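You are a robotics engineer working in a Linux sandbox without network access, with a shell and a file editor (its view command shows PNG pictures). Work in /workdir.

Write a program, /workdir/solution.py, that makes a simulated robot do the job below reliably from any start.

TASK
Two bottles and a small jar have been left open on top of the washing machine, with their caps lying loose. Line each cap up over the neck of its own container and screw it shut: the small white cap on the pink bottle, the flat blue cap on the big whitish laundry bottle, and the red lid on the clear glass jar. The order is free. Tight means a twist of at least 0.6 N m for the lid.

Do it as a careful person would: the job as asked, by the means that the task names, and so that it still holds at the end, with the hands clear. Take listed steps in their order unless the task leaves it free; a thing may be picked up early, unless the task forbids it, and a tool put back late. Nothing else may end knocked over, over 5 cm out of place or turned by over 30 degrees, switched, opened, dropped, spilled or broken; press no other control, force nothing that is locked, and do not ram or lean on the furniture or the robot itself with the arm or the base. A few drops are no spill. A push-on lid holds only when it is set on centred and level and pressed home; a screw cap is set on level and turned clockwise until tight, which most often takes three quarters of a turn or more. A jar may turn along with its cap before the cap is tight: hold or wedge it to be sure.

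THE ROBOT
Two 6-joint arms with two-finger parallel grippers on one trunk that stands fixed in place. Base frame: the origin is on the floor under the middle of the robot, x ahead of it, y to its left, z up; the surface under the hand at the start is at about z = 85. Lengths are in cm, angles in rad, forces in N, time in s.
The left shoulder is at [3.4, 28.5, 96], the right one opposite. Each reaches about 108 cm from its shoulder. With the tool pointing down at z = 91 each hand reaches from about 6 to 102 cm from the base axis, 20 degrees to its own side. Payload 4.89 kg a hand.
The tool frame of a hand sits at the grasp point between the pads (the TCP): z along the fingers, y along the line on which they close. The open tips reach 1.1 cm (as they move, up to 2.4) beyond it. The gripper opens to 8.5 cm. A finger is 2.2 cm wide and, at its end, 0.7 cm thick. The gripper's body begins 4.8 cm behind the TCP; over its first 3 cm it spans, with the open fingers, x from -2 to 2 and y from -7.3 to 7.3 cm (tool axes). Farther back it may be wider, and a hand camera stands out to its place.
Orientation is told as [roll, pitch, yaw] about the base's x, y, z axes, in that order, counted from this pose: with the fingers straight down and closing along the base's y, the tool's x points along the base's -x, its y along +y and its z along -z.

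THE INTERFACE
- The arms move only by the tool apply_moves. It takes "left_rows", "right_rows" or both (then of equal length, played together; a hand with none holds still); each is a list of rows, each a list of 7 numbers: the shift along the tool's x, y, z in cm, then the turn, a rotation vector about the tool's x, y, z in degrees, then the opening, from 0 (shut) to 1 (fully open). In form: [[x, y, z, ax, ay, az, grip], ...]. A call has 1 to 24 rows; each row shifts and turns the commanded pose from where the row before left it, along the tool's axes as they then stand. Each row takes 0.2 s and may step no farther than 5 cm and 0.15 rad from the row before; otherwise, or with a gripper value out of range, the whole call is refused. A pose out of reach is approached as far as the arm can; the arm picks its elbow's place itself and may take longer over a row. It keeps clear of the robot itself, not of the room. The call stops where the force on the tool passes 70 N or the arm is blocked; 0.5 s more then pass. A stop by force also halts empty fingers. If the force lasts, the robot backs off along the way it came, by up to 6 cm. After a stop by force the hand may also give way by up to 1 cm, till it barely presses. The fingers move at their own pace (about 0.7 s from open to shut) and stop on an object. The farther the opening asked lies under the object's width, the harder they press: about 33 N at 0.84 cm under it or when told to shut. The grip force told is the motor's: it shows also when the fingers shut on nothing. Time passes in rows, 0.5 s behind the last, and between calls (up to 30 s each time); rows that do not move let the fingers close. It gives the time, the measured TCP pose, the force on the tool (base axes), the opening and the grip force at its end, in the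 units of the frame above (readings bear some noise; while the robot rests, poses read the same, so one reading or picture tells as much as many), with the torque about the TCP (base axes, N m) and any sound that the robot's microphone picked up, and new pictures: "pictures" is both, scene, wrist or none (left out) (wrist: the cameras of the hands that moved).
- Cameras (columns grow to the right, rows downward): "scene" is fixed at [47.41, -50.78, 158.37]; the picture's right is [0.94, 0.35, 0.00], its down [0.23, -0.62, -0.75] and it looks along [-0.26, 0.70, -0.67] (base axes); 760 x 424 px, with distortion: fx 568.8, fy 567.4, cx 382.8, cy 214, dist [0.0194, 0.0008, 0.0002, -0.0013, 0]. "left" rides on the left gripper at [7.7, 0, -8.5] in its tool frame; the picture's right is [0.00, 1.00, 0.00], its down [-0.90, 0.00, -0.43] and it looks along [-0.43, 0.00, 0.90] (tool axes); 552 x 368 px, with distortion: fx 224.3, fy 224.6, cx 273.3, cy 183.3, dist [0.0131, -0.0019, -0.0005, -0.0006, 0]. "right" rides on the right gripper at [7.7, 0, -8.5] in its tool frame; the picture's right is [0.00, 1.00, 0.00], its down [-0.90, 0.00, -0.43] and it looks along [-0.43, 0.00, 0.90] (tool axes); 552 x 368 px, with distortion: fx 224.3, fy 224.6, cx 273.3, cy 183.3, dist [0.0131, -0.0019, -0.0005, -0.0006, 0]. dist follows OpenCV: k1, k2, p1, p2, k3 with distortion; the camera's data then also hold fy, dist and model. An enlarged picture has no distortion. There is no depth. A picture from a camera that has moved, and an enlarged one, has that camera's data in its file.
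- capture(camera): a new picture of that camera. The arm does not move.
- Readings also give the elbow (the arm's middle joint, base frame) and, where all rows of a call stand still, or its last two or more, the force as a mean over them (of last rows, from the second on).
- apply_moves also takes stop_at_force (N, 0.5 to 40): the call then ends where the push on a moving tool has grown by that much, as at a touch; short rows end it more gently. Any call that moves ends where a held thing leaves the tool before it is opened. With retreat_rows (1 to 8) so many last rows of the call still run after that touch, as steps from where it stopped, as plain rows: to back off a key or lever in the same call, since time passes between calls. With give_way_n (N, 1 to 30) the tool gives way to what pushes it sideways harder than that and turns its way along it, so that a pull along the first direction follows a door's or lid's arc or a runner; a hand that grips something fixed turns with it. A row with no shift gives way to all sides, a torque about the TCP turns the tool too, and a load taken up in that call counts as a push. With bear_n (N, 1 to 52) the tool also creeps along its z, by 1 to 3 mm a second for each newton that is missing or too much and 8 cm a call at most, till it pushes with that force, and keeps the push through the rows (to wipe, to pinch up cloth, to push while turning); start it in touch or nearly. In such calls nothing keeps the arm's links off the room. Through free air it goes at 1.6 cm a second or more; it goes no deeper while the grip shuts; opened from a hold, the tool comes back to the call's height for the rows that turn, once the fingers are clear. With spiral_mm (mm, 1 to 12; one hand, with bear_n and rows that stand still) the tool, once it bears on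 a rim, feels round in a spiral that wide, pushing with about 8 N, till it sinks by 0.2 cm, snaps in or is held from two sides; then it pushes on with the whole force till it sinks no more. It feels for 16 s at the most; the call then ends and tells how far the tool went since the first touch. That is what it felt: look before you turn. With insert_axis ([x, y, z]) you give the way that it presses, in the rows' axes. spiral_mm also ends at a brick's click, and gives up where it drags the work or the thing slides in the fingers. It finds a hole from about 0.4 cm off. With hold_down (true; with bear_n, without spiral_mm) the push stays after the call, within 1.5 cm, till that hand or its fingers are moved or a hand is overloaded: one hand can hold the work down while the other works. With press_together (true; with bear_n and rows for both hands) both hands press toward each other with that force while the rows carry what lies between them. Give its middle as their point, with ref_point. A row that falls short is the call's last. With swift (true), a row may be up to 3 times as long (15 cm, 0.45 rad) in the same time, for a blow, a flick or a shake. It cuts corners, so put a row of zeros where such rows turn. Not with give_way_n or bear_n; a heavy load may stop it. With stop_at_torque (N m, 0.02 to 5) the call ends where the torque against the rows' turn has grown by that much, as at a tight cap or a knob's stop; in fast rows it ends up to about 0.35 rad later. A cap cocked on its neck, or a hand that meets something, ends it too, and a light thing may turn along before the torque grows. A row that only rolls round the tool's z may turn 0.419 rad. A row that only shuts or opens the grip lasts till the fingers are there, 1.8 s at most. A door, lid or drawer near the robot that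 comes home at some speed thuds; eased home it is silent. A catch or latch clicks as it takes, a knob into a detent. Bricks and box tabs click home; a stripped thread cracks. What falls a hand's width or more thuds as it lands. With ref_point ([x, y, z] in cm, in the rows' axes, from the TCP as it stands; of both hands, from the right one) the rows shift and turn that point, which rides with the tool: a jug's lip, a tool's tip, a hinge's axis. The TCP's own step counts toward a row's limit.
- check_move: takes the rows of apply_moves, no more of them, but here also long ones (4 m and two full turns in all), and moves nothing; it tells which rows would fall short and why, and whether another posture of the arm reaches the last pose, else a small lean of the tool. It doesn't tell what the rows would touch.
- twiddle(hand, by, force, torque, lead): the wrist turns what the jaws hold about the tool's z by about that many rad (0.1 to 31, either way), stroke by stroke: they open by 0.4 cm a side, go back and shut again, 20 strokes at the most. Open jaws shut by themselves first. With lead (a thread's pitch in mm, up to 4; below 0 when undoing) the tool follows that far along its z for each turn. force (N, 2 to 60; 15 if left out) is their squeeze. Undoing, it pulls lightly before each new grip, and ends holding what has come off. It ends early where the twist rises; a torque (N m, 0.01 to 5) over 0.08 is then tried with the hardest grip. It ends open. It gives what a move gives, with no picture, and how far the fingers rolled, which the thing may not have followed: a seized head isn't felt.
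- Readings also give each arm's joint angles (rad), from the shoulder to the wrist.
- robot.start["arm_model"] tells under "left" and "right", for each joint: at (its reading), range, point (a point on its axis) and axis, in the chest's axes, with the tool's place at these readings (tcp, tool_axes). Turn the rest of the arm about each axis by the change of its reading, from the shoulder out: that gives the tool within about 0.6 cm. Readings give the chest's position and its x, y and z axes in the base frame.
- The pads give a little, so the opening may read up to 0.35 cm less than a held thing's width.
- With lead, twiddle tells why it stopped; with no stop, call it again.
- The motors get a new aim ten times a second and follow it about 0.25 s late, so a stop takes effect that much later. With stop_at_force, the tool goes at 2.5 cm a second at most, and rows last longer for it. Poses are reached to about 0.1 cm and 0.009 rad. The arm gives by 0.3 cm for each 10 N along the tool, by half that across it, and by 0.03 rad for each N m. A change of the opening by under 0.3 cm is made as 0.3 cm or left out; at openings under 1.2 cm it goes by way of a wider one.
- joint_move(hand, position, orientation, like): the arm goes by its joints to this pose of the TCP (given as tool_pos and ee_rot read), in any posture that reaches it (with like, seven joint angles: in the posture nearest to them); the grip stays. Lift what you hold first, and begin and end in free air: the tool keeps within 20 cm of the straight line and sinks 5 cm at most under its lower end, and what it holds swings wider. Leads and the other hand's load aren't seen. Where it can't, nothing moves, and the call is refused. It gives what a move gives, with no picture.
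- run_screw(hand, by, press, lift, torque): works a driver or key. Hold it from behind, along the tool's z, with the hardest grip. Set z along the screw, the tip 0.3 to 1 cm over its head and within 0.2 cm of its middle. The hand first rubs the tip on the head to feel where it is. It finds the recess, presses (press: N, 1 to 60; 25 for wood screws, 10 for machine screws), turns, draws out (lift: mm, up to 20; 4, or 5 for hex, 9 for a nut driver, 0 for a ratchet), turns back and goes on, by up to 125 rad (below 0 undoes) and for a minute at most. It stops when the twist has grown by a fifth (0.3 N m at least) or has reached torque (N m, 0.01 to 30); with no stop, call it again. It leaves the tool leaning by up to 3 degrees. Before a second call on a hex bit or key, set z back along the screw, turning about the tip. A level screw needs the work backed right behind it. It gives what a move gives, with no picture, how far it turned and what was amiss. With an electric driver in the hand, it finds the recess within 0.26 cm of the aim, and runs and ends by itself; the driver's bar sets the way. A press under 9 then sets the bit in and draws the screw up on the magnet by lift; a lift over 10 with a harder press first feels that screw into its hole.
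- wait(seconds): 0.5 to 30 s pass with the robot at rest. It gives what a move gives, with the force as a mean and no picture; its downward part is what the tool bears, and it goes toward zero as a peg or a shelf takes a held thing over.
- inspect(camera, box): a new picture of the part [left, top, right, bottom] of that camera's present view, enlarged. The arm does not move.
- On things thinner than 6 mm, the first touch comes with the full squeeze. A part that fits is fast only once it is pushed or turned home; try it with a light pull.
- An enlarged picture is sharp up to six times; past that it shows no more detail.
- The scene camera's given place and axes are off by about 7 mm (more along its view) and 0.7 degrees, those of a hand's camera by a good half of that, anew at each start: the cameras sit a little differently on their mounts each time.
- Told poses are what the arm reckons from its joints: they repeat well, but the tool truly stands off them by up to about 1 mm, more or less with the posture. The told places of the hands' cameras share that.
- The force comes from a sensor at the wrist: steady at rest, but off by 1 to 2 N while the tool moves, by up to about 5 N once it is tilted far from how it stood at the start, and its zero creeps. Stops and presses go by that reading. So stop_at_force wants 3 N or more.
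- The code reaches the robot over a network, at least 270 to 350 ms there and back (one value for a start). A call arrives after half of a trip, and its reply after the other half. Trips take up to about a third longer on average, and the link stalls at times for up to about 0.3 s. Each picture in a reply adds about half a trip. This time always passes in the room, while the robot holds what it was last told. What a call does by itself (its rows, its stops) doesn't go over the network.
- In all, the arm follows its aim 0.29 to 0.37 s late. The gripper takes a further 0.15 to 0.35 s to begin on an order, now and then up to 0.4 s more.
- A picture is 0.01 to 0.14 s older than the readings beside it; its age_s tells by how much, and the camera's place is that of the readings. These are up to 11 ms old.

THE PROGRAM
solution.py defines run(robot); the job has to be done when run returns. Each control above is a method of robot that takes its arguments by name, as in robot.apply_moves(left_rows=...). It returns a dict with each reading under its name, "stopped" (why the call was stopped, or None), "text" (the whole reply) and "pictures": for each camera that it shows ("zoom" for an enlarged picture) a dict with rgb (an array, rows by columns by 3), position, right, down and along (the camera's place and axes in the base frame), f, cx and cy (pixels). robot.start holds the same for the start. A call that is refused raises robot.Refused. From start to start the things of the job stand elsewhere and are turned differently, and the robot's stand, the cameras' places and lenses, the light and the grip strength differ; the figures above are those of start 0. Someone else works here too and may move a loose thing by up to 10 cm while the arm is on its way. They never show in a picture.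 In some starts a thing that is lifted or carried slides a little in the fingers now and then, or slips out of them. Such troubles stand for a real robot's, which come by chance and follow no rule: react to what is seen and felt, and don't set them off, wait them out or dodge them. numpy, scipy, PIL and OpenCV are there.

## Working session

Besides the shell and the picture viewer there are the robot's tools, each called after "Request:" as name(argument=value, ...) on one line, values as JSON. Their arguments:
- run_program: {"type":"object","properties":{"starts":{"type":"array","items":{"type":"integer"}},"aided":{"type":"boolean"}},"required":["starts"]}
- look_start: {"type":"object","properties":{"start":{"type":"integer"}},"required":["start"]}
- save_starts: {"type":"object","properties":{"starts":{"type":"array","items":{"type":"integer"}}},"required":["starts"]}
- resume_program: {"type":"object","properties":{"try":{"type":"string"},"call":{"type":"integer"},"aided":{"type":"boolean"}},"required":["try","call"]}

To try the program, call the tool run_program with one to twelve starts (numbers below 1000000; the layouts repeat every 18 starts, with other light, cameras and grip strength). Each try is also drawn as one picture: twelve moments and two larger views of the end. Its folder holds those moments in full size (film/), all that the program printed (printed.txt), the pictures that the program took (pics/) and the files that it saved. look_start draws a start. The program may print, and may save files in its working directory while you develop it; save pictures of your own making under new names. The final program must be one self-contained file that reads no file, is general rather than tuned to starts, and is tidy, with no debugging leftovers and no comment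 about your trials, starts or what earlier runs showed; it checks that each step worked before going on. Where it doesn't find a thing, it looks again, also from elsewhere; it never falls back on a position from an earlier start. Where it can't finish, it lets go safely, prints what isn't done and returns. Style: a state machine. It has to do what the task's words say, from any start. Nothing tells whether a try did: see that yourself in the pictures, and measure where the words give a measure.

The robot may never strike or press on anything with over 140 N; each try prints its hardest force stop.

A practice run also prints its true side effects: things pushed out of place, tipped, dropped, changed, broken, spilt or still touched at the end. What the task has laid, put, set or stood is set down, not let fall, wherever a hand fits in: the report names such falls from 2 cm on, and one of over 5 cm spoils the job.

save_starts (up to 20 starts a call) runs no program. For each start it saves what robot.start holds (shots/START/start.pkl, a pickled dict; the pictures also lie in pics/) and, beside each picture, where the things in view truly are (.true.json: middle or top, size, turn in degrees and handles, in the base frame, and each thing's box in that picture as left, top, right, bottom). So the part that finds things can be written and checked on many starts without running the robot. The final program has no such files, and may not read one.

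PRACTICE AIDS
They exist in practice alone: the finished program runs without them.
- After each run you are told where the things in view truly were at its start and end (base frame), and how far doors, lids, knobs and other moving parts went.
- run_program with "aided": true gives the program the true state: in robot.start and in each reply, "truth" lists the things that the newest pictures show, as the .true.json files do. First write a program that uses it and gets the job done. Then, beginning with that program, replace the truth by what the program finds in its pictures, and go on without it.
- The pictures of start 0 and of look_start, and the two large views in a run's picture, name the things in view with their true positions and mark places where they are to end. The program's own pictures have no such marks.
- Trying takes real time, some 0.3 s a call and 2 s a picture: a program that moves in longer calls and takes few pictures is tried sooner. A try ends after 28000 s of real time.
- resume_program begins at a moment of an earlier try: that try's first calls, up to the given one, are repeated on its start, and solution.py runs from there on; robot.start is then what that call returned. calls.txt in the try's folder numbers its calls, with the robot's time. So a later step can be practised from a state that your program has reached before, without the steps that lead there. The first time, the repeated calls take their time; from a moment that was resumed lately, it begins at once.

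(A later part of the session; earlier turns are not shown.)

```bash
cd /workdir && cat dev/p5_machine.py
```

```text
# ----------------------------------------------------------- the state machine

# Poses to look over the top from, as (hand, TCP, azimuth, dip); each hand waits at its first.
LOOKOUTS = (
    ("right", (36, -30, 122), 35, 70),
    ("left", (40, 26, 128), -60, 85),
    ("left", (42, 6, 128), -100, 85),
    ("left", (42, -2, 130), 40, 70),
    ("right", (42, -20, 130), 120, 85),
    ("right", (34, 16, 130), 40, 60),
    ("right", (46, 16, 118), 110, 70),
    ("right", (36, -16, 118), 80, 70),
    ("left", (50, 10, 130), 0, 70),
    ("left", (46, 20, 122), -100, 75),
)
CALIBRATION_LOOKOUTS = 6
PARKED = {hand: (np.array(position, float), attitude(*angles)) for hand, position, *angles in LOOKOUTS[:2]}

# Until it has been seen, the room is taken to be tight and the whole top to be full of things.
TIGHT_ROOM = Room(np.array([28.5, -18.0]), doubt=5.0)
FULL_TOP = {Thing("anything", ((40.0, 22.0),), None): np.array([66.0, 10.0])}

SNUG_TWIST = 0.25    # a cap is run down quickly until it resists by this much
TIGHT_TWIST = 0.78   # and is then turned slowly until it resists by this much
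LEAST_TURN = 140.0   # degrees; a cap that resists sooner is cocked
MOST_TURN = 900.0    # and one that does not by then has missed the thread
MOST_TRIES = 3
MOST_TROUBLES = 12
MOST_SHIFTS = 8


class State(Enum):
    SURVEY = auto()
    CHOOSE = auto()
    HOLD = auto()
    CARRY = auto()
    FETCH = auto()
    SET_ON = auto()
    RETURN_TO_CAP = auto()
    RUN_DOWN = auto()
    TIGHTEN = auto()
    TAKE_OFF = auto()
    LET_GO = auto()
    TURN_OVER = auto()
    RECOVER = auto()
    DONE = auto()


@dataclass
class Carried:
    """A cap in a hand."""
    cap: Thing
    depth: float         # of its near face beyond the TCP
    source: np.ndarray   # where it was taken from


class Capper:
    """Each state is a method that does one step, checks it and names the next state."""

    def __init__(self, robot):
        self.driver = Driver(robot)
        self.eyes = Eyes(self.driver)
        self.room = None
        self.places = {}            # where the things on the top stand
        self.upside_down = set()    # of the loose caps
        self.scales = {}            # how large each cap looked as it lay on the top
        self.turned = {}            # degrees, for each job whose cap sits on its neck
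        self.tight = set()
        self.homes = {}             # where things stood before they were moved aside
        self.plan = None
        self.carried = {}           # for each hand that holds a cap
        self.ways_out = {}          # for each hand in close quarters: the opening and the pose to leave by
        self.failed = set()         # holds that did not work
        self.stuck = False
        self.troubles = self.shifts = self.tries = 0

    def run(self):
        state = State.SURVEY
        while state is not State.DONE:
            try:
                state = getattr(self, state.name.lower())()
            except (Trouble, self.driver.robot.Refused) as trouble:
                print(f"{state.name.lower()}: {trouble}")
                if self.plan and not isinstance(trouble, Mishap):
                    hold = self.plan.hold
                    self.failed.update(replace(hold, azimuth=hold.azimuth + off) for off in (-7.5, 0.0, 7.5))
                self.troubles += 1
                state = State.RECOVER if self.troubles <= MOST_TROUBLES + MOST_TRIES else State.DONE
        for job in JOBS:
            if job not in self.tight:
                print(f"Not done: the {job.cap.name} is not screwed tight on the {job.container.name}.")
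        for thing in self.strays():
            print(f"Not done: the {thing.name} is not back in its place.")

    # ---- helpers

    def planner(self):
        arms = self.driver.arms
        parked = {hand: arm.spheres(arm.inverse(*PARKED[hand]), OPEN) for hand, arm in arms.items()}
        if self.room is None:
            return Planner(arms, TIGHT_ROOM, FULL_TOP, parked)
        return Planner(arms, self.room, self.places, parked, frozenset(self.failed))

    def mark(self, thing):
        """What shows of a thing from above: of a shut container, its cap."""
        for job in self.turned:
            if job.container == thing:
                return job.cap.mark.raised(self.cap_top(job) - job.cap.height)
        return thing.mark

    def cap_top(self, job):
        return job.rim + np.clip(CAP_SEATED - self.turned[job] / 900, CAP_TIGHT, CAP_SEATED)

    def strays(self):
        """The things that are still to be put back, the last moved first."""
        return [thing for thing, home in reversed(self.homes.items())
                if thing in self.places and apart(self.places[thing], home) > 3.0]

    def travel(self, hand, position, axes):
        driver = self.driver
        if driver.miss(hand, position, axes) < 0.5:
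            return
        load = [cap_spheres(self.carried[hand].cap, self.carried[hand].depth)] if hand in self.carried else []
        route = self.planner().route(hand, driver.joints(hand), driver.arms[hand].inverse(position, axes),
                                     driver.width(hand), load, driver.body(OTHER[hand]))
        if route is None:
            raise Trouble(f"there is no free way for the {hand} hand")
        driver.along(hand, route)

    def park(self, hand):
        self.travel(hand, *PARKED[hand])
        self.driver.grip(hand, OPEN)

    def release(self, hand):
        """Backs a hand out of close quarters, opened as far as there is room."""
        if hand in self.ways_out:
            opening, position, axes = self.ways_out.pop(hand)
            self.driver.grip(hand, opening)
            if opening:
                self.carried.pop(hand, None)
            self.driver.move(hand, position, axes, step=1.2)

    def confirm(self, thing, sighting):
        """Takes over a fresh measure of a thing's place, which has to bear the plan out."""
        if not sighting or apart(sighting.xy, self.places[thing]) > 1.0:
            raise Mishap(f"the {thing.name} is not where it was")
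        self.places[thing] = sighting.xy

    def look_again(self, hold):
        """Sights the thing that is about to be held; the free hand moves to see it if it has to."""
        driver, thing, hand = self.driver, hold.thing, OTHER[hold.hand]
        mark, xy, planner = self.mark(thing), self.places[thing], self.planner()
        nearest = hold.hand if self.eyes.faces(hold.hand, at_height(xy, mark.height)) else hand
        sighting = self.eyes.find(nearest, mark, xy)
        if sighting and sighting.cover > 0.72 and apart(sighting.xy, xy) < 0.4:
            return sighting
        holder = driver.body(hold.hand)
        keep_off = joined(holder, planner.body(hold.hand, hold.position(xy), hold.axes, OPEN))
        for pose in planner.viewpoints(hand, driver.joints(hand), thing, mark, holder, keep_off)[:4:3]:
            self.travel(hand, *pose)
            sighting = self.eyes.find(hand, mark, xy)
            if sighting:
                return sighting
        return None

    def take_to(self, spot):
        """Moves the held thing to a spot, just clear of the top, and lets it stand there by itself."""
        driver, hold = self.driver, self.plan.hold
        start = driver.position(hold.hand)
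        end = start + np.append(spot - self.places[hold.thing], 0.0)
        try:
            driver.move(hold.hand, start + CARRY_HEIGHT * UP, hold.axes, step=0.2)
            driver.move(hold.hand, end + CARRY_HEIGHT * UP, hold.axes, step=0.9)
        finally:
            end = np.append(driver.position(hold.hand)[:2], start[2])
            self.places[hold.thing] = self.places[hold.thing] + (end - start)[:2]
            self.ways_out[hold.hand] = hold.opening, end - STAND_OFF * hold.axes[:, 2], hold.axes
        driver.line(hold.hand, end, hold.axes, step=0.2)
        if not driver.holds(hold.hand, hold.thing):
            raise Mishap(f"the {hold.thing.name} slipped out of the fingers")
        driver.grip(hold.hand, hold.opening)

    def hover_over(self, hand, cap, liked=None):
        """Brings a hand above a loose cap and sights it; tells whether it lies upside down."""
        driver = self.driver
        yaws = self.planner().pick_yaws(cap, hand, driver.body(OTHER[hand]), WORK_MARGIN / 2, liked)
        if not yaws:
            raise Trouble(f"there is no room to pick the {cap.name} up")
        driver.grip(hand, 2 * cap.radius + PICK_PLAY)
        self.travel(hand, at_height(self.places[cap], grip_height(cap, cap.height) + HOVER), attitude(yaws[0]))
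        view = self.eyes.close_up(hand, at_height(self.places[cap], cap.mark.height))
        sighting = view.find(cap.mark, self.places[cap], 1.5, tinted=False)
        self.confirm(cap, sighting)
        self.scales[cap] = sighting.scale
        return view.shows_hollow(sighting)

    def pick_up(self, hand, cap):
        """Takes the cap that a hand hovers over."""
        driver, axes = self.driver, attitude(self.driver.yaw(hand))
        position = at_height(self.places[cap], grip_height(cap, cap.height))
        driver.settle(hand, position + HOVER * UP, axes)
        self.ways_out[hand] = driver.opening[hand], position + HOVER * UP, axes
        driver.move(hand, position, axes, step=0.5, stop_at_force=8)
        driver.clasp(hand, cap)
        self.lift(hand, Carried(cap, driver.position(hand)[2] - TOP_Z - cap.height, self.places.pop(cap)))

    def lift(self, hand, carried):
        self.carried[hand] = carried
        self.ways_out[hand] = 0.0, *self.ways_out[hand][1:]
        self.release(hand)

    def put_down(self, hand):
        """Sets the cap that a hand holds down on a free spot."""
        driver, carried = self.driver, self.carried[hand]
        cap = carried.cap
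        resting = self.planner().resting_pose(cap, hand, driver.body(OTHER[hand]), carried.source)
        if resting is None:
            raise Trouble(f"there is no room to set the {cap.name} down")
        position, axes = at_height(resting[0], cap.height + carried.depth), attitude(resting[1])
        self.travel(hand, position + HOVER * UP, axes)
        driver.line(hand, position - 0.3 * UP, axes, step=0.4, stop_at_force=4)
        self.ways_out[hand] = 2 * cap.radius + PICK_PLAY, position + HOVER * UP, axes
        self.places[cap] = resting[0]
        self.release(hand)

    def lie_in_fingers(self, hand, view):
        """A held cap's level offset from the TCP and its depth; its size tells if it has slid along the fingers."""
        position, carried = self.driver.position(hand), self.carried[hand]
        mark = carried.cap.mark.raised(position[2] - carried.depth - TOP_Z - carried.cap.height)
        sighting = view.find(mark, position[:2], 1.2, tinted=False)
        if not sighting:
            raise Mishap(f"the {carried.cap.name} does not lie level in the fingers")
        growth = 1 - self.scales.get(carried.cap, 1.0) / sighting.scale
        rise = (growth - np.clip(growth, -0.01, 0.01)) * (view.position[2] - TOP_Z - mark.height)
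        return view.cast(sighting.ray, mark.height + rise) - position[:2], carried.depth - rise

    def grip_cap(self, yaw):
        """Grips the cap on the neck afresh."""
        driver, job, hand = self.driver, self.plan.job, self.plan.turner
        position, axes = at_height(self.places[job.container], grip_height(job.cap, self.cap_top(job))), attitude(yaw)
        driver.grip(hand, 2 * job.cap.radius + FINGER_PLAY)
        driver.along(hand, [driver.joints(hand), driver.arms[hand].inverse(position, axes)])
        driver.settle(hand, position, axes)
        self.ways_out[hand] = driver.opening[hand], position + HOVER * UP, axes
        driver.clasp(hand, job.cap)

    def stroke(self, step, twist):
        """Turns the cap in steps of so many degrees clockwise; tells whether it resisted by this twist."""
        driver, job, hand = self.driver, self.plan.job, self.plan.turner
        first, last = self.plan.stroke
        self.grip_cap(first if step > 0 else last)
        before = driver.joints(hand)[5]
        rows = [(0, 0, 0, 0, 0, step)] * min(24, int((first - last) / abs(step)))
        stopped = driver.press(hand, rows, 8, stop_at_torque=twist)
        self.turned[job] += np.copysign(np.degrees(driver.joints(hand)[5] - before), step)
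        self.ways_out[hand] = *self.ways_out[hand][:2], driver.axes(hand)
        if stopped and "torque" not in stopped:
            raise Trouble(f"the {job.cap.name} could not be turned ({stopped})")
        if not driver.holds(self.plan.hold.hand, job.container):
            raise Trouble(f"the {job.container.name} is no longer held")
        return bool(stopped)

    # ---- the states

    def survey(self):
        """Looks from one lookout after another until each thing's place is confirmed."""
        self.plan = None
        things = [job.container for job in JOBS] + [job.cap for job in JOBS if job not in self.turned]
        searches = {thing: Search(self.eyes, self.mark(thing), self.places.get(thing)) for thing in (*things, DOSING_CUP)}
        views = []
        for hand, position, *angles in LOOKOUTS:
            self.park(OTHER[hand])
            self.travel(hand, np.array(position, float), attitude(*angles))
            self.driver.grip(hand, OPEN)
            views.append(self.eyes.overview(hand))
            for search in searches.values():
                if not (self.room and search.witnesses()):
                    search.look(hand, views)
            if not self.room and len(views) == CALIBRATION_LOOKOUTS:
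                self.eyes.calibrate([search.witnesses() for search in searches.values()])
                self.room = find_room(views)
            if self.room and all(searches[thing].witnesses() for thing in things):
                break
        for thing, search in searches.items():
            if search.witnesses():
                self.places[thing] = np.median([sighting.xy for sighting in search.witnesses()], axis=0)
            elif thing in things:
                print(f"The {thing.name} is not to be seen.")
                self.places.pop(thing, None)
        for hand in HANDS:
            self.park(hand)
        return State.CHOOSE

    def choose(self):
        """Plans to shut a container; else to make room for that; else to put something back."""
        if self.upside_down & set(self.places):
            return State.TURN_OVER
        planner = self.planner()
        jobs = [job for job in JOBS if job not in self.tight and job.container in self.places
                and (job in self.turned or job.cap in self.places)]
        self.plan = next(filter(None, map(planner.capping, jobs)), None)
        if self.plan:
            return State.HOLD
        if self.shifts < MOST_SHIFTS:
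            self.plan = next(filter(None, map(planner.make_room, jobs)), None)
        if not self.plan and jobs and self.failed:
            self.failed.clear()
            return State.CHOOSE
        if not self.plan and self.shifts < 2 * MOST_SHIFTS:
            self.plan = next(filter(None, (planner.put_back(thing, self.homes[thing]) for thing in self.strays())), None)
        self.shifts += 1
        return State.HOLD if self.plan else State.DONE

    def hold(self):
        """Takes hold of the plan's thing from the side."""
        driver, hold = self.driver, self.plan.hold
        self.travel(hold.hand, hold.position(self.places[hold.thing], STAND_OFF), hold.axes)
        driver.grip(hold.hand, hold.opening)
        self.confirm(hold.thing, self.look_again(hold))
        xy = self.places[hold.thing]
        driver.settle(hold.hand, hold.position(xy, STAND_OFF), hold.axes)
        self.ways_out[hold.hand] = hold.opening, hold.position(xy, STAND_OFF), hold.axes
        driver.move(hold.hand, hold.position(xy), hold.axes, step=0.5, stop_at_force=12)
        driver.clasp(hold.hand, hold.thing)
        return State.CARRY

    def carry(self):
        """Moves the held thing to the plan's spot, if it is to stand elsewhere."""
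        plan, thing = self.plan, self.plan.hold.thing
        if plan.carries:
            self.park(plan.turner)
            self.homes.setdefault(thing, plan.source)
            self.take_to(plan.spot)
        if not plan.job:
            return State.LET_GO
        self.driver.clasp(plan.hold.hand, thing)
        return State.RETURN_TO_CAP if plan.job in self.turned else State.FETCH

    def fetch(self):
        """Picks the loose cap up from above."""
        cap, hand = self.plan.job.cap, self.plan.turner
        if self.hover_over(hand, cap, liked=np.mean(self.plan.stroke)):
            self.upside_down.add(cap)
            raise Mishap(f"the {cap.name} lies upside down")
        self.pick_up(hand, cap)
        self.tries = 0
        return State.SET_ON

    def set_on(self):
        """Sights the held cap and the neck in one picture, lines them up and sets the cap on."""
        driver, job, hand = self.driver, self.plan.job, self.plan.turner
        cap = job.cap
        self.tries += 1
        pose = self.planner().peek_pose(self.plan, driver.body(OTHER[hand]), WORK_MARGIN / 3, driver.yaw(hand))
        if self.tries > MOST_TRIES or not pose:
            raise Trouble(f"the {cap.name} does not go onto the neck")
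        self.travel(hand, *pose)
        position, axes = driver.position(hand), pose[1]
        view = self.eyes.close_up(hand, position + cap.radius * axes[:, 0] - 3.5 * UP, span=2.0 * cap.radius + 1.5)
        offset, depth = self.lie_in_fingers(hand, view)
        self.confirm(job.container, view.find(job.container.mark, self.places[job.container], 1.0, tinted=False))
        seat = at_height(self.places[job.container] - offset, job.rim + CAP_SEATED + depth)
        driver.move(hand, seat + HOVER * UP, axes)
        self.ways_out[hand] = 0.0, seat + HOVER * UP, axes
        driver.settle(hand, seat + 1.7 * UP, axes)
        driver.line(hand, seat - 0.5 * UP, axes, step=0.3, stop_at_force=4)
        if driver.holds(hand, cap) and driver.position(hand)[2] > seat[2] + 0.2:
            driver.press(hand, [np.zeros(6)] * 3, 10, spiral_mm=6)
        if not driver.holds(hand, cap):
            raise Mishap(f"the {cap.name} has slipped out")
        if driver.position(hand)[2] > seat[2] + 0.5:
            self.release(hand)
            return State.SET_ON
        self.places[job.container] = driver.position(hand)[:2] + dot(offset, axes[:2, 0]) * axes[:2, 0]
        self.ways_out[hand] = 2 * cap.radius + FINGER_PLAY, seat + HOVER * UP, axes
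        del self.carried[hand]
        self.turned[job] = 0.0
        return State.RUN_DOWN

    def return_to_cap(self):
        """Brings the open hand down round a cap that already sits on its neck."""
        driver, job, hand = self.driver, self.plan.job, self.plan.turner
        xy, axes = self.places[job.container], attitude(self.plan.stroke[0])
        height = grip_height(job.cap, self.cap_top(job))
        driver.grip(hand, 2 * job.cap.radius + FINGER_PLAY)
        self.travel(hand, at_height(xy, height + HOVER), axes)
        self.confirm(job.container, self.eyes.find(hand, self.mark(job.container), xy))
        xy = self.places[job.container]
        driver.settle(hand, at_height(xy, height + HOVER), axes)
        self.ways_out[hand] = driver.opening[hand], at_height(xy, height + HOVER), axes
        driver.move(hand, at_height(xy, height), axes, step=0.5, stop_at_force=8)
        return State.RUN_DOWN

    def run_down(self):
        """Turns the cap, a stroke at a time, until it begins to resist."""
        resists = self.stroke(7.5, SNUG_TWIST)
        turned = self.turned[self.plan.job]
        if resists and turned < LEAST_TURN or turned > MOST_TURN:
            return State.TAKE_OFF
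        return State.TIGHTEN if resists else State.RUN_DOWN

    def tighten(self):
        """Turns the cap slowly until it is tight."""
        for _ in range(MOST_TRIES):
            if self.stroke(3.0, TIGHT_TWIST) or self.driver.twist(self.plan.turner) >= self.plan.job.least_twist:
                self.tight.add(self.plan.job)
                return State.LET_GO
        raise Trouble(f"the {self.plan.job.cap.name} does not get tight")

    def take_off(self):
        """Undoes a cap that has not taken the thread as it should, to set it on afresh."""
        driver, job, hand = self.driver, self.plan.job, self.plan.turner
        print(f"The {job.cap.name} does not run true on its thread.")
        self.turned[job] = min(self.turned[job], 360.0)
        while self.turned[job] > -30.0:
            if self.stroke(-7.5, 1.5):
                raise Trouble(f"the {job.cap.name} is stuck")
        depth = driver.position(hand)[2] - TOP_Z - self.cap_top(job)
        del self.turned[job]
        self.lift(hand, Carried(job.cap, depth, self.places[job.container]))
        return State.SET_ON

    def let_go(self):
        """Takes both hands away; a container that was moved to be shut is put back first."""
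        plan = self.plan
        self.release(plan.turner)
        self.park(plan.turner)
        if plan.job and plan.carries:
            self.take_to(plan.source)
        self.release(plan.hold.hand)
        self.park(plan.hold.hand)
        return State.SURVEY

    def turn_over(self):
        """Passes a cap that lies upside down from one hand to the other, and sets it down the right way up."""
        driver, planner = self.driver, self.planner()
        cap = next(cap for cap in self.upside_down if cap in self.places)
        self.upside_down.remove(cap)
        giver = max(HANDS, key=lambda hand: len(planner.pick_yaws(cap, hand, planner.parked[OTHER[hand]])))
        taker, point = OTHER[giver], planner.meeting_point()
        if point is None:
            raise Trouble(f"there is no room to turn the {cap.name} over")
        if self.hover_over(giver, cap):
            self.pick_up(giver, cap)
            carried, way = self.carried[giver], FACING[giver][:, 2]
            reach = carried.depth + cap.height / 2
            self.travel(giver, point - reach * way, FACING[giver])
            driver.grip(taker, 2 * cap.radius + PICK_PLAY)
            self.travel(taker, point + (reach + 5.0) * way, FACING[taker])
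            self.ways_out[taker] = driver.opening[taker], driver.position(taker), FACING[taker]
            driver.move(taker, point + reach * way, FACING[taker], step=0.5, stop_at_force=8)
            driver.clasp(taker, cap)
            self.carried[taker] = carried
            del self.ways_out[taker]
            self.ways_out[giver] = 2 * cap.radius + PICK_PLAY, point - (reach + 5.0) * way, FACING[giver]
            self.release(giver)
            self.park(giver)
            self.put_down(taker)
        for hand in HANDS:
            self.park(hand)
        return State.SURVEY

    def recover(self):
        """Sets down what is held and takes the hands away, to look and plan afresh."""
        hands = (self.plan.turner, self.plan.hold.hand) if self.plan else HANDS
        self.carried = {hand: held for hand, held in self.carried.items() if self.driver.holds(hand, held.cap)}
        self.stuck = not self.stuck   # if this fails, the other hand goes first next time
        for hand in hands if self.stuck else hands[::-1]:
            self.release(hand)
            if hand in self.carried:
                self.put_down(hand)
            self.park(hand)
        self.stuck = False
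        return State.SURVEY if self.troubles <= MOST_TROUBLES else State.DONE


def run(robot):
    Capper(robot).run()
```

```bash
cd /workdir && cat dev/log.py dev/stage.py dev/fake.py dev/both.sh dev/ed.py dev/lib.py dev/pic.py dev/stat.py dev/slide.py; nproc
```

```text
# ---- debugging wrapper
import time as _time
_NM={'polish remover bottle':'pink','laundry liquid bottle':'laun','blend jar':'jar'}
def _things(r):
    out={}
    for t in r.get('truth') or []:
        if t['name']=='lid':
            out[min({'white':3.2,'blue':4.4,'red':5.4}.items(),key=lambda kv:abs(kv[1]-max(t['size'])))[0]]=t
        elif t['name'] in _NM: out[_NM[t['name']]]=t
    return out
class _Spy:
    def __init__(s,robot):
        s._r=robot; s.start=robot.start; s.Refused=robot.Refused; s.f=open('log.txt','w'); s.n=0; s.last={}; s.t=0
    def say(s,*a):
        print(*a,file=s.f,flush=True)
    def __getattr__(s,name):
        fn=getattr(s._r,name)
        def call(**k):
            s.n+=1
            r=fn(**k)
            opt={a:b for a,b in k.items() if not a.endswith('_rows')}
            if name=='apply_moves' or 'time' in r and name not in('inspect','capture'):
                h='left' if 'left_rows' in k or k.get('hand')=='left' else 'right'; s.t=r['time']
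                L=[l for l in r['text'].split('\n') if not l.startswith(('left_','right_','time','chest')) and 'joints allow' not in l and 'stopped in row' not in l]
                s.say(f"  #{s.n} t={r['time']} {h[0]} n={len(k.get(h+'_rows',[]))} {opt or ''} p={r[h+'_tool_pos']} yaw={np.degrees(r[h+'_ee_rot'][2]):.0f} F={r[h+'_contact_force']} T={r[h+'_torque']} w={r[h+'_grip_width']}"+(f" STOP {r['stopped'][:70]}" if r['stopped'] else '')+(f' {L}' if L else ''))
            else: s.say(f"  #{s.n} {name} {opt}")
            for n,t in _things(r).items():
                c=np.array(t['centre'])
                if n not in s.last or np.abs(c-s.last[n]).max()>0.12:
                    s.say(f"     truth {n} {t['centre']} yaw {t['yaw']} tilt {t['tilt']}"); s.last[n]=c
            return r
        return call
def run(robot):
    spy=_Spy(robot); C=Capper(spy)
    if 'stage' in globals(): stage(C,spy)
    for st in State:
        n=st.name.lower()
        if hasattr(C,n):
            def wrap(f=getattr(C,n),n=n):
                spy.say(n.upper()); t=_time.process_time()
                try: r=f()
                except Exception as e:
                    spy.say('  !!',repr(e)); raise
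                if n=='choose' and C.plan:
                    p=C.plan; h=p.hold
                    msg=f"t={spy.t:.0f} #{spy.n} {'cap' if p.job else 'shift'} {h.thing.name[:5]} {h.hand[0]} az{h.azimuth:.0f} dip{h.dip}{'u' if h.camera_up else ''} {np.round(C.places[h.thing],1)}->{np.round(p.spot,1)} {[round(float(x)) for x in p.stroke]} cpu={_time.process_time()-t:.0f}"
                    spy.say('  '+msg)
                if n=='survey': spy.say('  ',{t.name[:5]:np.round(xy,2).tolist() for t,xy in C.places.items()},C.room and C.room.corner,{h:np.round(e*[1,1,1,57,57,57],2).tolist() for h,e in C.eyes.errors.items()})
                if n in('run_down','tighten'): spy.say(f'   turned {C.turned[C.plan.job]:.0f}')
                return r
            setattr(C,n,wrap)
    fd=View.find
    def find(self,mark,guess,reach,tinted=True):
        s=self.fit(mark,guess,reach); r=fd(self,mark,guess,reach,tinted)
        spy.say(f"     find r={mark.radii[0]} h={mark.height:.2f} guess={np.round(guess,2)} -> {np.round(s.xy,2)} cover={s.cover:.2f} scale={s.scale:.3f} {'ok' if r else 'NO'}")
        return r
    View.find=find
    sh=View.shows_hollow
    def shows_hollow(self,s):
        r=sh(self,s); spy.say('     hollow',r); return r
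    View.shows_hollow=shows_hollow
    try: C.run()
    except Exception as e:
        import traceback; spy.say(traceback.format_exc()); print('CRASH',repr(e))
    print('end t=%.0f calls=%d'%(spy.t,spy.n),[round(float(x)) for x in C.turned.values()])

_T={0: [42.41, 21.21, 128.03], 1: [54.02, 34.06, 121.21], 2: [49.61, 26.08, 122.36], 3: [50.61, 35.58, 119.93], 4: [52.05, 34.25, 122.79], 5: [40.13, 25.28, 128.0], 6: [41.23, 23.43, 128.57], 7: [47.03, 30.51, 125.14], 8: [51.88, 21.28, 120.18], 9: [44.53, 34.03, 124.43], 10: [48.81, 27.55, 120.06], 11: [49.19, 26.83, 118.98], 12: [44.99, 47.18, 121.22], 13: [52.56, 19.51, 120.15], 14: [48.28, 36.09, 118.9], 15: [46.15, 31.73, 118.32], 16: [40.86, 24.19, 128.77], 17: [51.41, 22.4, 119.24]}
STAGES={6:'flip',7:'flip',9:'off',11:'off'}
def stage(C,spy):
    lay=min(_T,key=lambda k:apart(np.array(_T[k]),np.array(spy.start['left_tool_pos']))); what=STAGES.get(lay); spy.say('layout',lay,what)
    global MOST_TROUBLES
    if what=='flip':
        MOST_TROUBLES=7
        todo={WHITE_CAP,BLUE_CAP,RED_LID}; C.upside_down=set(todo); ho=C.hover_over
        def hover_over(hand,cap,liked=None):
            r=ho(hand,cap,liked)
            if cap in todo: todo.remove(cap); return True
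            return r
        C.hover_over=hover_over
    if what=='off':
        MOST_TROUBLES=7
        rd=C.run_down; n={}
        def run_down():
            j=C.plan.job; n[j]=n.get(j,0)+1; r=rd()
            if n[j]==1: return State.TAKE_OFF
            if n[j]==2: raise Mishap('staged')
            return r
        C.run_down=run_down
"""kinematic stand-in for the robot, to exercise planning and the state machine"""
import pickle,sys,json,time,glob,types
src=''.join(open(f'dev/{n}.py').read() for n in ('p1_geometry','p2_planning','p3_driver','p4_seeing','p5_machine'))
exec(src)
exec('NM='+open('dev/t2.py').read().split('NM=')[1].split("if __name__")[0])
np.set_printoptions(precision=1,suppress=True,linewidth=200)
class Fake:
    class Refused(Exception): pass
    def __init__(s,st,P,corner):
        s.start={k:v for k,v in st.items()}; s.P=dict(P); s.room=Room(corner); s.t=0; s.calls=0; s.pics=0
        s.pos={h:np.array(st[h+'_tool_pos']) for h in HANDS}; s.R={h:Rotation.from_euler('xyz',st[h+'_ee_rot']).as_matrix()@FINGERS_DOWN for h in HANDS}
        s.w={h:8.5 for h in HANDS}; s.held={h:None for h in HANDS}; s.z={t:0. for t in P}; s.turn={}; s.on={}
        s.arms={h:Arm(h,st) for h in HANDS}; s.worst=(9,None); s.far={t:0 for t in P}
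    def reply(s,stop=None):
        r={'stopped':stop,'time':s.t,'text':''}
        for h in HANDS:
            r[h+'_tool_pos']=s.pos[h].copy(); r[h+'_ee_rot']=Rotation.from_matrix(s.R[h]@FINGERS_DOWN).as_euler('xyz'); r[h+'_grip_width']=round(s.w[h],2); r[h+'_torque']=[0,0,0]; r[h+'_contact_force']=[0,0,0]
        return r
    def apply_moves(s,left_rows=None,right_rows=None,**o):
        h='left' if left_rows else 'right'; s.calls+=1; s.t+=0.9; s.C.driver.sunk[h]=0
        for row in left_rows or right_rows:
            s.t+=0.2; d=s.R[h]@row[:3]; assert np.linalg.norm(d)<=5
            assert np.linalg.norm(row[3:6])<=(24 if row[3]==row[4]==0 else 8.6),row
            t=s.held[h]; job=next((j for j in JOBS if j.cap==t),None)
            if job and apart(s.P[t],s.P[job.container])<0.3 and s.z[t]+d[2]<job.rim+CAP_SEATED-t.height and 'stop_at_force' in o:
                s.on[t]=job; return s.reply('the force changed')
            if job and s.z[t]+d[2]<0 and 'stop_at_force' in o:
                s.pos[h]=s.pos[h]-s.z[t]*UP; s.z[t]=0; return s.reply('the force changed')
            s.pos[h]=s.pos[h]+d; s.R[h]=s.R[h]@Rotation.from_rotvec(row[3:6],degrees=True).as_matrix()
            if t: 
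                s.P[t]=s.P[t]+d[:2]; s.z[t]+=d[2]
                for c,j in s.on.items():
                    if j.container==t: s.P[c]=s.P[t]
            if t in s.on and 'stop_at_torque' in o:
                s.turn[t]=s.turn.get(t,0)+row[5]
                if (s.turn[t]-250)*0.04>o['stop_at_torque']: return s.reply('the torque grew')
            if row[6]==0:
                if not t:
                    near=[q for q in s.P if apart(s.P[q],s.pos[h][:2])<2.0 and 0<s.pos[h][2]-TOP_Z-s.z[q]<q.height+1.5]
                    t=s.held[h]=max(near,key=lambda q:s.z[q]) if near else None
                s.w[h]=2*t.radius-.1 if t else 0
            else: s.held[h]=None; s.w[h]=row[6]*8.5
            j=s.arms[h].inverse(s.pos[h],s.R[h]); b=s.arms[h].spheres(j,s.w[h]); g=OTHER[h]
            skip=[q for q in s.P if apart(s.P[q],s.pos[h][:2])<9.5 and (s.z[q]>0.1 or q in s.skip()) or s.z[q]>0.1]
            gap=min(Planner(s.arms,s.room,s.P,{}).gaps(b,skip).min(),arm_gaps(b,s.arms[g].spheres(s.arms[g].inverse(s.pos[g],s.R[g]),s.w[g])).min()+0.7)
            if not s.arms[h].allows(j): gap=min(gap,0.111)
            if gap<s.worst[0]: s.worst=(round(float(gap),2),s.where())+((h,s.pos[h].round(0),int(Planner(s.arms,s.room,s.P,{}).gaps(b,skip).argmin()),round(float(Planner(s.arms,s.room,{},{}).gaps(b).min()),1),s.C.room is None,s.calls) if gap<0.5 else ())
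        return s.reply()
_route=Planner.route
def route(self,*a):
    t=time.time(); r=_route(self,*a)
    if r is None or time.time()-t>3:
        pickle.dump((self.room.corner,self.room.doubt,{t.name:xy for t,xy in self.places.items()},a,CUR[0]),open(f'v/routes/{CUR[1]}_{CUR[0]}_{time.time()%1000:.0f}_{r is not None}.pkl','wb'))
    return r
Planner.route=route; CUR=['',0]
def trial(st,P,corner,verbose=False):
    F=Fake(st,P,corner); C=F.C=Capper(F); log=[]; pr=C.driver.press
    def press(h,*a,**k):
        r=pr(h,*a,**k); C.driver.sunk[h]=0; return r
    C.driver.press=press
    F.skip=lambda:[C.plan.hold.thing,C.plan.job and C.plan.job.cap] if C.plan else []
    F.where=lambda:C.cur
    E=C.eyes; rng=np.random.default_rng(1)
    def thing_of(mark):
        for t in F.P:
            if t.mark.circles[0][0]==mark.circles[0][0] and t.mark.least==mark.least and abs(t.mark.height+F.z[t]-mark.height)<1: return t
    def visible(hand,t,mark):
        eye=E.camera(hand).position; L=np.linspace(eye,at_height(F.P[t],mark.height),40)[3:]
        skip=[q for q in F.P if apart(F.P[q],F.P[t])<.5 or F.z[q]>.5]
        return Planner(F.arms,F.room,F.P,{}).gaps((L,np.zeros(len(L))),skip,C.driver.body(OTHER[hand])).min()>(0.3*mark.radii[0] if mark.height>2 else 0)
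    def sighting(hand,mark,guess,reach):
        t=thing_of(mark)
        if t and apart(F.P[t],guess)<reach and visible(hand,t,mark): return types.SimpleNamespace(xy=F.P[t]+rng.normal(0,.03,2),ray=F.P[t].copy(),cover=1,scale=1,direction=unit(at_height(F.P[t],mark.height)-E.camera(hand).position))
    def close_up(hand,point,span=0):
        F.pics+=1; F.t+=.6; return types.SimpleNamespace(find=lambda *a,**k:sighting(hand,*a),shows_hollow=lambda s:False,position=E.camera(hand).position,cast=lambda ray,h:ray)
    def overview(hand):
        F.pics+=1; F.t+=.6
        return types.SimpleNamespace(hand=hand,correct=lambda e:0,seen=[t for t in F.P if E.faces(hand,at_height(F.P[t],t.mark.height+F.z[t]))])
    E.close_up=close_up; E.overview=overview; E.calibrate=lambda g:log.append('cal'+''.join(str(len(x)) for x in g))
    g=globals(); g['find_room']=lambda v:Room(corner); g['likely_places']=lambda views,mark:[F.P[thing_of(mark)]] if any(thing_of(mark) in v.seen for v in views) else []
    for stt in State:
        n=stt.name.lower()
        if hasattr(C,n):
            def wrap(f=getattr(C,n),n=n):
                C.cur=CUR[0]=n; r=f()
                if n=='choose' and C.plan: log.append(fmt(C.plan,C.places))
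                return r
            setattr(C,n,wrap)
    g['MOST_TROUBLES']=4; t=time.time(); C.run()
    return f"{len(C.tight)} t={F.t:.0f} calls={F.calls} pics={F.pics} worst={F.worst} off={max(apart(F.P[q],P[q]) for q in (JAR,PINK_BOTTLE,LAUNDRY_BOTTLE)):.1f} cpu={time.time()-t:.0f}"+(' '+' | '.join(log) if verbose or len(C.tight)<3 else ' '+log[0]+' n=%d'%(len(log)-1))
def random_layout(seed):
    rng=np.random.default_rng(seed); off=np.array([rng.choice([0,0,0,5]),rng.choice([-5,0,5])]); c=np.array([26,-18])+off
    while True:
        x=rng.uniform(30,48.5); y=rng.uniform(-6,5)
        P={DOSING_CUP:np.array([70.,-8])+off,RED_LID:np.array([max(x-1,c[0]+3),y-10]),WHITE_CAP:np.array([max(x,c[0]+4),y+3]),BLUE_CAP:np.array([max(x,c[0]+4),y+18])}
        P[LAUNDRY_BOTTLE]=rng.uniform([46,-13],[61,5]); P[JAR]=rng.uniform([43,-1],[65,21]); P[PINK_BOTTLE]=rng.uniform([43,8],[65,32])
        if seed%2:
            t=list(P)[rng.integers(1,7)]; P[t]=P[t]+rng.uniform(4,10)*ring(36)[rng.integers(36),:2]
        if all(apart(P[a],P[b])>a.radius+b.radius+(2 if min(a.height,b.height)<2 else 3) for a in P for b in P if a!=b) and all(Room(c).on_top(P[a],2) for a in P): return P,c
if __name__=='__main__':
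    for s in map(int,[a for a in sys.argv[1:] if a!='v']):
        st=pickle.load(open(f'shots/{s%18}/start.pkl','rb')); CUR[1]=s
        P,c=layout(s) if s<18 else random_layout(s)
        print(s,trial(st,P,c,'v' in sys.argv),flush=True)
#!/bin/bash
# usage: both.sh first last
cd /workdir; export OMP_NUM_THREADS=1 OPENBLAS_NUM_THREADS=1
python3 dev/fake.py $3 $(seq $1 2 $2) > v/o1.txt 2>&1 & python3 dev/fake.py $3 $(seq $(($1+1)) 2 $2) > v/o2.txt 2>&1; wait; cat v/o1.txt v/o2.txt | cut -c1-400
def edit(p,*pairs):
    p='/workdir/dev/'+p if '/' not in p else p
    s=open(p).read()
    for a,b in pairs:
        if isinstance(a,tuple): i=s.index(a[0]); a=s[i:s.index(a[1],i)]
        assert s.count(a)==1,(p,a,s.count(a))
        s=s.replace(a,b)
    open(p,'w').write(s)
import pickle,sys,json,time,glob,types
exec(''.join(open(f'/workdir/dev/{n}.py').read() for n in ('p1_geometry','p2_planning','p3_driver','p4_seeing','p5_machine')))
np.set_printoptions(precision=2,suppress=True,linewidth=200)
def start(s): return pickle.load(open(f'/workdir/shots/{s%18}/start.pkl','rb'))
import re
from PIL import Image
def run_pics(d):
    calls=[(int(m[1]),m[2]) for l in open(d+'/log.txt') for m in [re.match(r"  #(\d+) (?:inspect|capture) \{'camera': '(\w+)",l)] if m]
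    files=sorted((f for f in glob.glob(d+'/pics/*.png') if '/000_' not in f),key=lambda f:int(f.split('/')[-1].split('_')[0]))
    return {c:(h,f) for (c,h),f in zip(calls,files)}
def load_pic(f):
    p=json.load(open(f[:-4]+'.json')); p['rgb']=np.array(Image.open(f).convert('RGB')); return p
"""pic.py rundir out.png cols call... : montage of the pictures of these calls"""
import sys,glob,re,subprocess
d=sys.argv[1]; calls=[int(m[1]) for l in open(d+'/log.txt') for m in [re.match(r'  #(\d+) (inspect|capture)',l)] if m]
files=sorted((f for f in glob.glob(d+'/pics/*.png') if '/000_' not in f),key=lambda f:int(f.split('/')[-1].split('_')[0]))
M=dict(zip(calls,files))
if __name__=='__main__': subprocess.run(['python3','/workdir/dev/mont.py',sys.argv[2],sys.argv[3]]+[M[int(c)] for c in sys.argv[4:]]); print(len(calls),len(files))
"""stat.py dirs... : per state, finds against truth; set-on results; final torques"""
import sys,re,numpy as np
NAME={1.21:'pink',1.81:'laun',2.71:'jar',1.55:'white',2.15:'blue',2.67:'red',2.9:'cup'}
want=sys.argv[1].split(',')
for d in sys.argv[2:]:
    T={}; st=''; cam=''; out=[]
    for l in open(d+'/log.txt'):
        if re.match(r'^[A-Z_]+$',l.strip()) and l[0]!=' ':
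            st=l.strip()
            if st in want: out.append('\n '+st[:5])
        m=re.match(r"\s+truth (\w+) \[(.*?)\]",l)
        if m: T[m[1]]=np.array(eval(m[2]))
        m=re.match(r"\s+#(\d+) inspect \{'camera': '(\w)\w+', 'box': \[(\d+), \d+, (\d+)",l)
        if m: cam=f"#{m[1]}{m[2]}{int(m[4])-int(m[3])}"
        m=re.match(r"\s+find r=([\d.]+) h=([\d.]+) guess=.*-> \[(.*?)\] cover=([\d.]+) scale=([\d.]+) (\w+)",l)
        if m and st in want:
            n=NAME[float(m[1])]; xy=np.array(m[3].split(),float); e=xy-T[n][:2] if n in T else [np.nan]*2
            out.append(f"{cam} {n} e({e[0]:+.2f},{e[1]:+.2f}) c{m[4]} s{m[5]}{'' if m[6]=='ok' else ' NO'} |")
        if st in want and 'spiral' in l: out.append('SPIRAL '+l[l.find('touch'):].strip())
        if st in want and '!!' in l: out.append(l.strip())
    print(d,*out)
import sys,re,numpy as np
for d in sys.argv[1:]:
    st='';out=[];last=None
    for l in open(d+'/log.txt'):
        if re.match(r'^[A-Z_]+$',l.strip()) and l[0]!=' ':
            st=l.strip()
            if st=='FETCH': out.append('\n')
        m=re.match(r"\s+#(\d+) t=.* p=\[(.*?)\] yaw=(-?\d+).* w=([\d.]+)",l)
        if m: n=m[1]; p=np.array(eval(m[2])); yaw=float(m[3])
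        m=re.match(r"\s+truth (white|blue|red) \[(.*?)\] yaw (\S+) tilt (\d+)",l)
        if m and st in('FETCH','SET_ON'):
            o=np.array(eval(m[2]))-p
            if np.hypot(*o[:2])<1.5:
                c,s=np.cos(np.radians(yaw)),np.sin(np.radians(yaw))
                out.append(f"{m[1][0]}{n}({c*o[0]+s*o[1]:+.1f},{-s*o[0]+c*o[1]:+.1f},{o[2]:+.1f},y{(float(m[3])-yaw)%360:.0f},t{m[4]})")
    print(d,*out)
2
```

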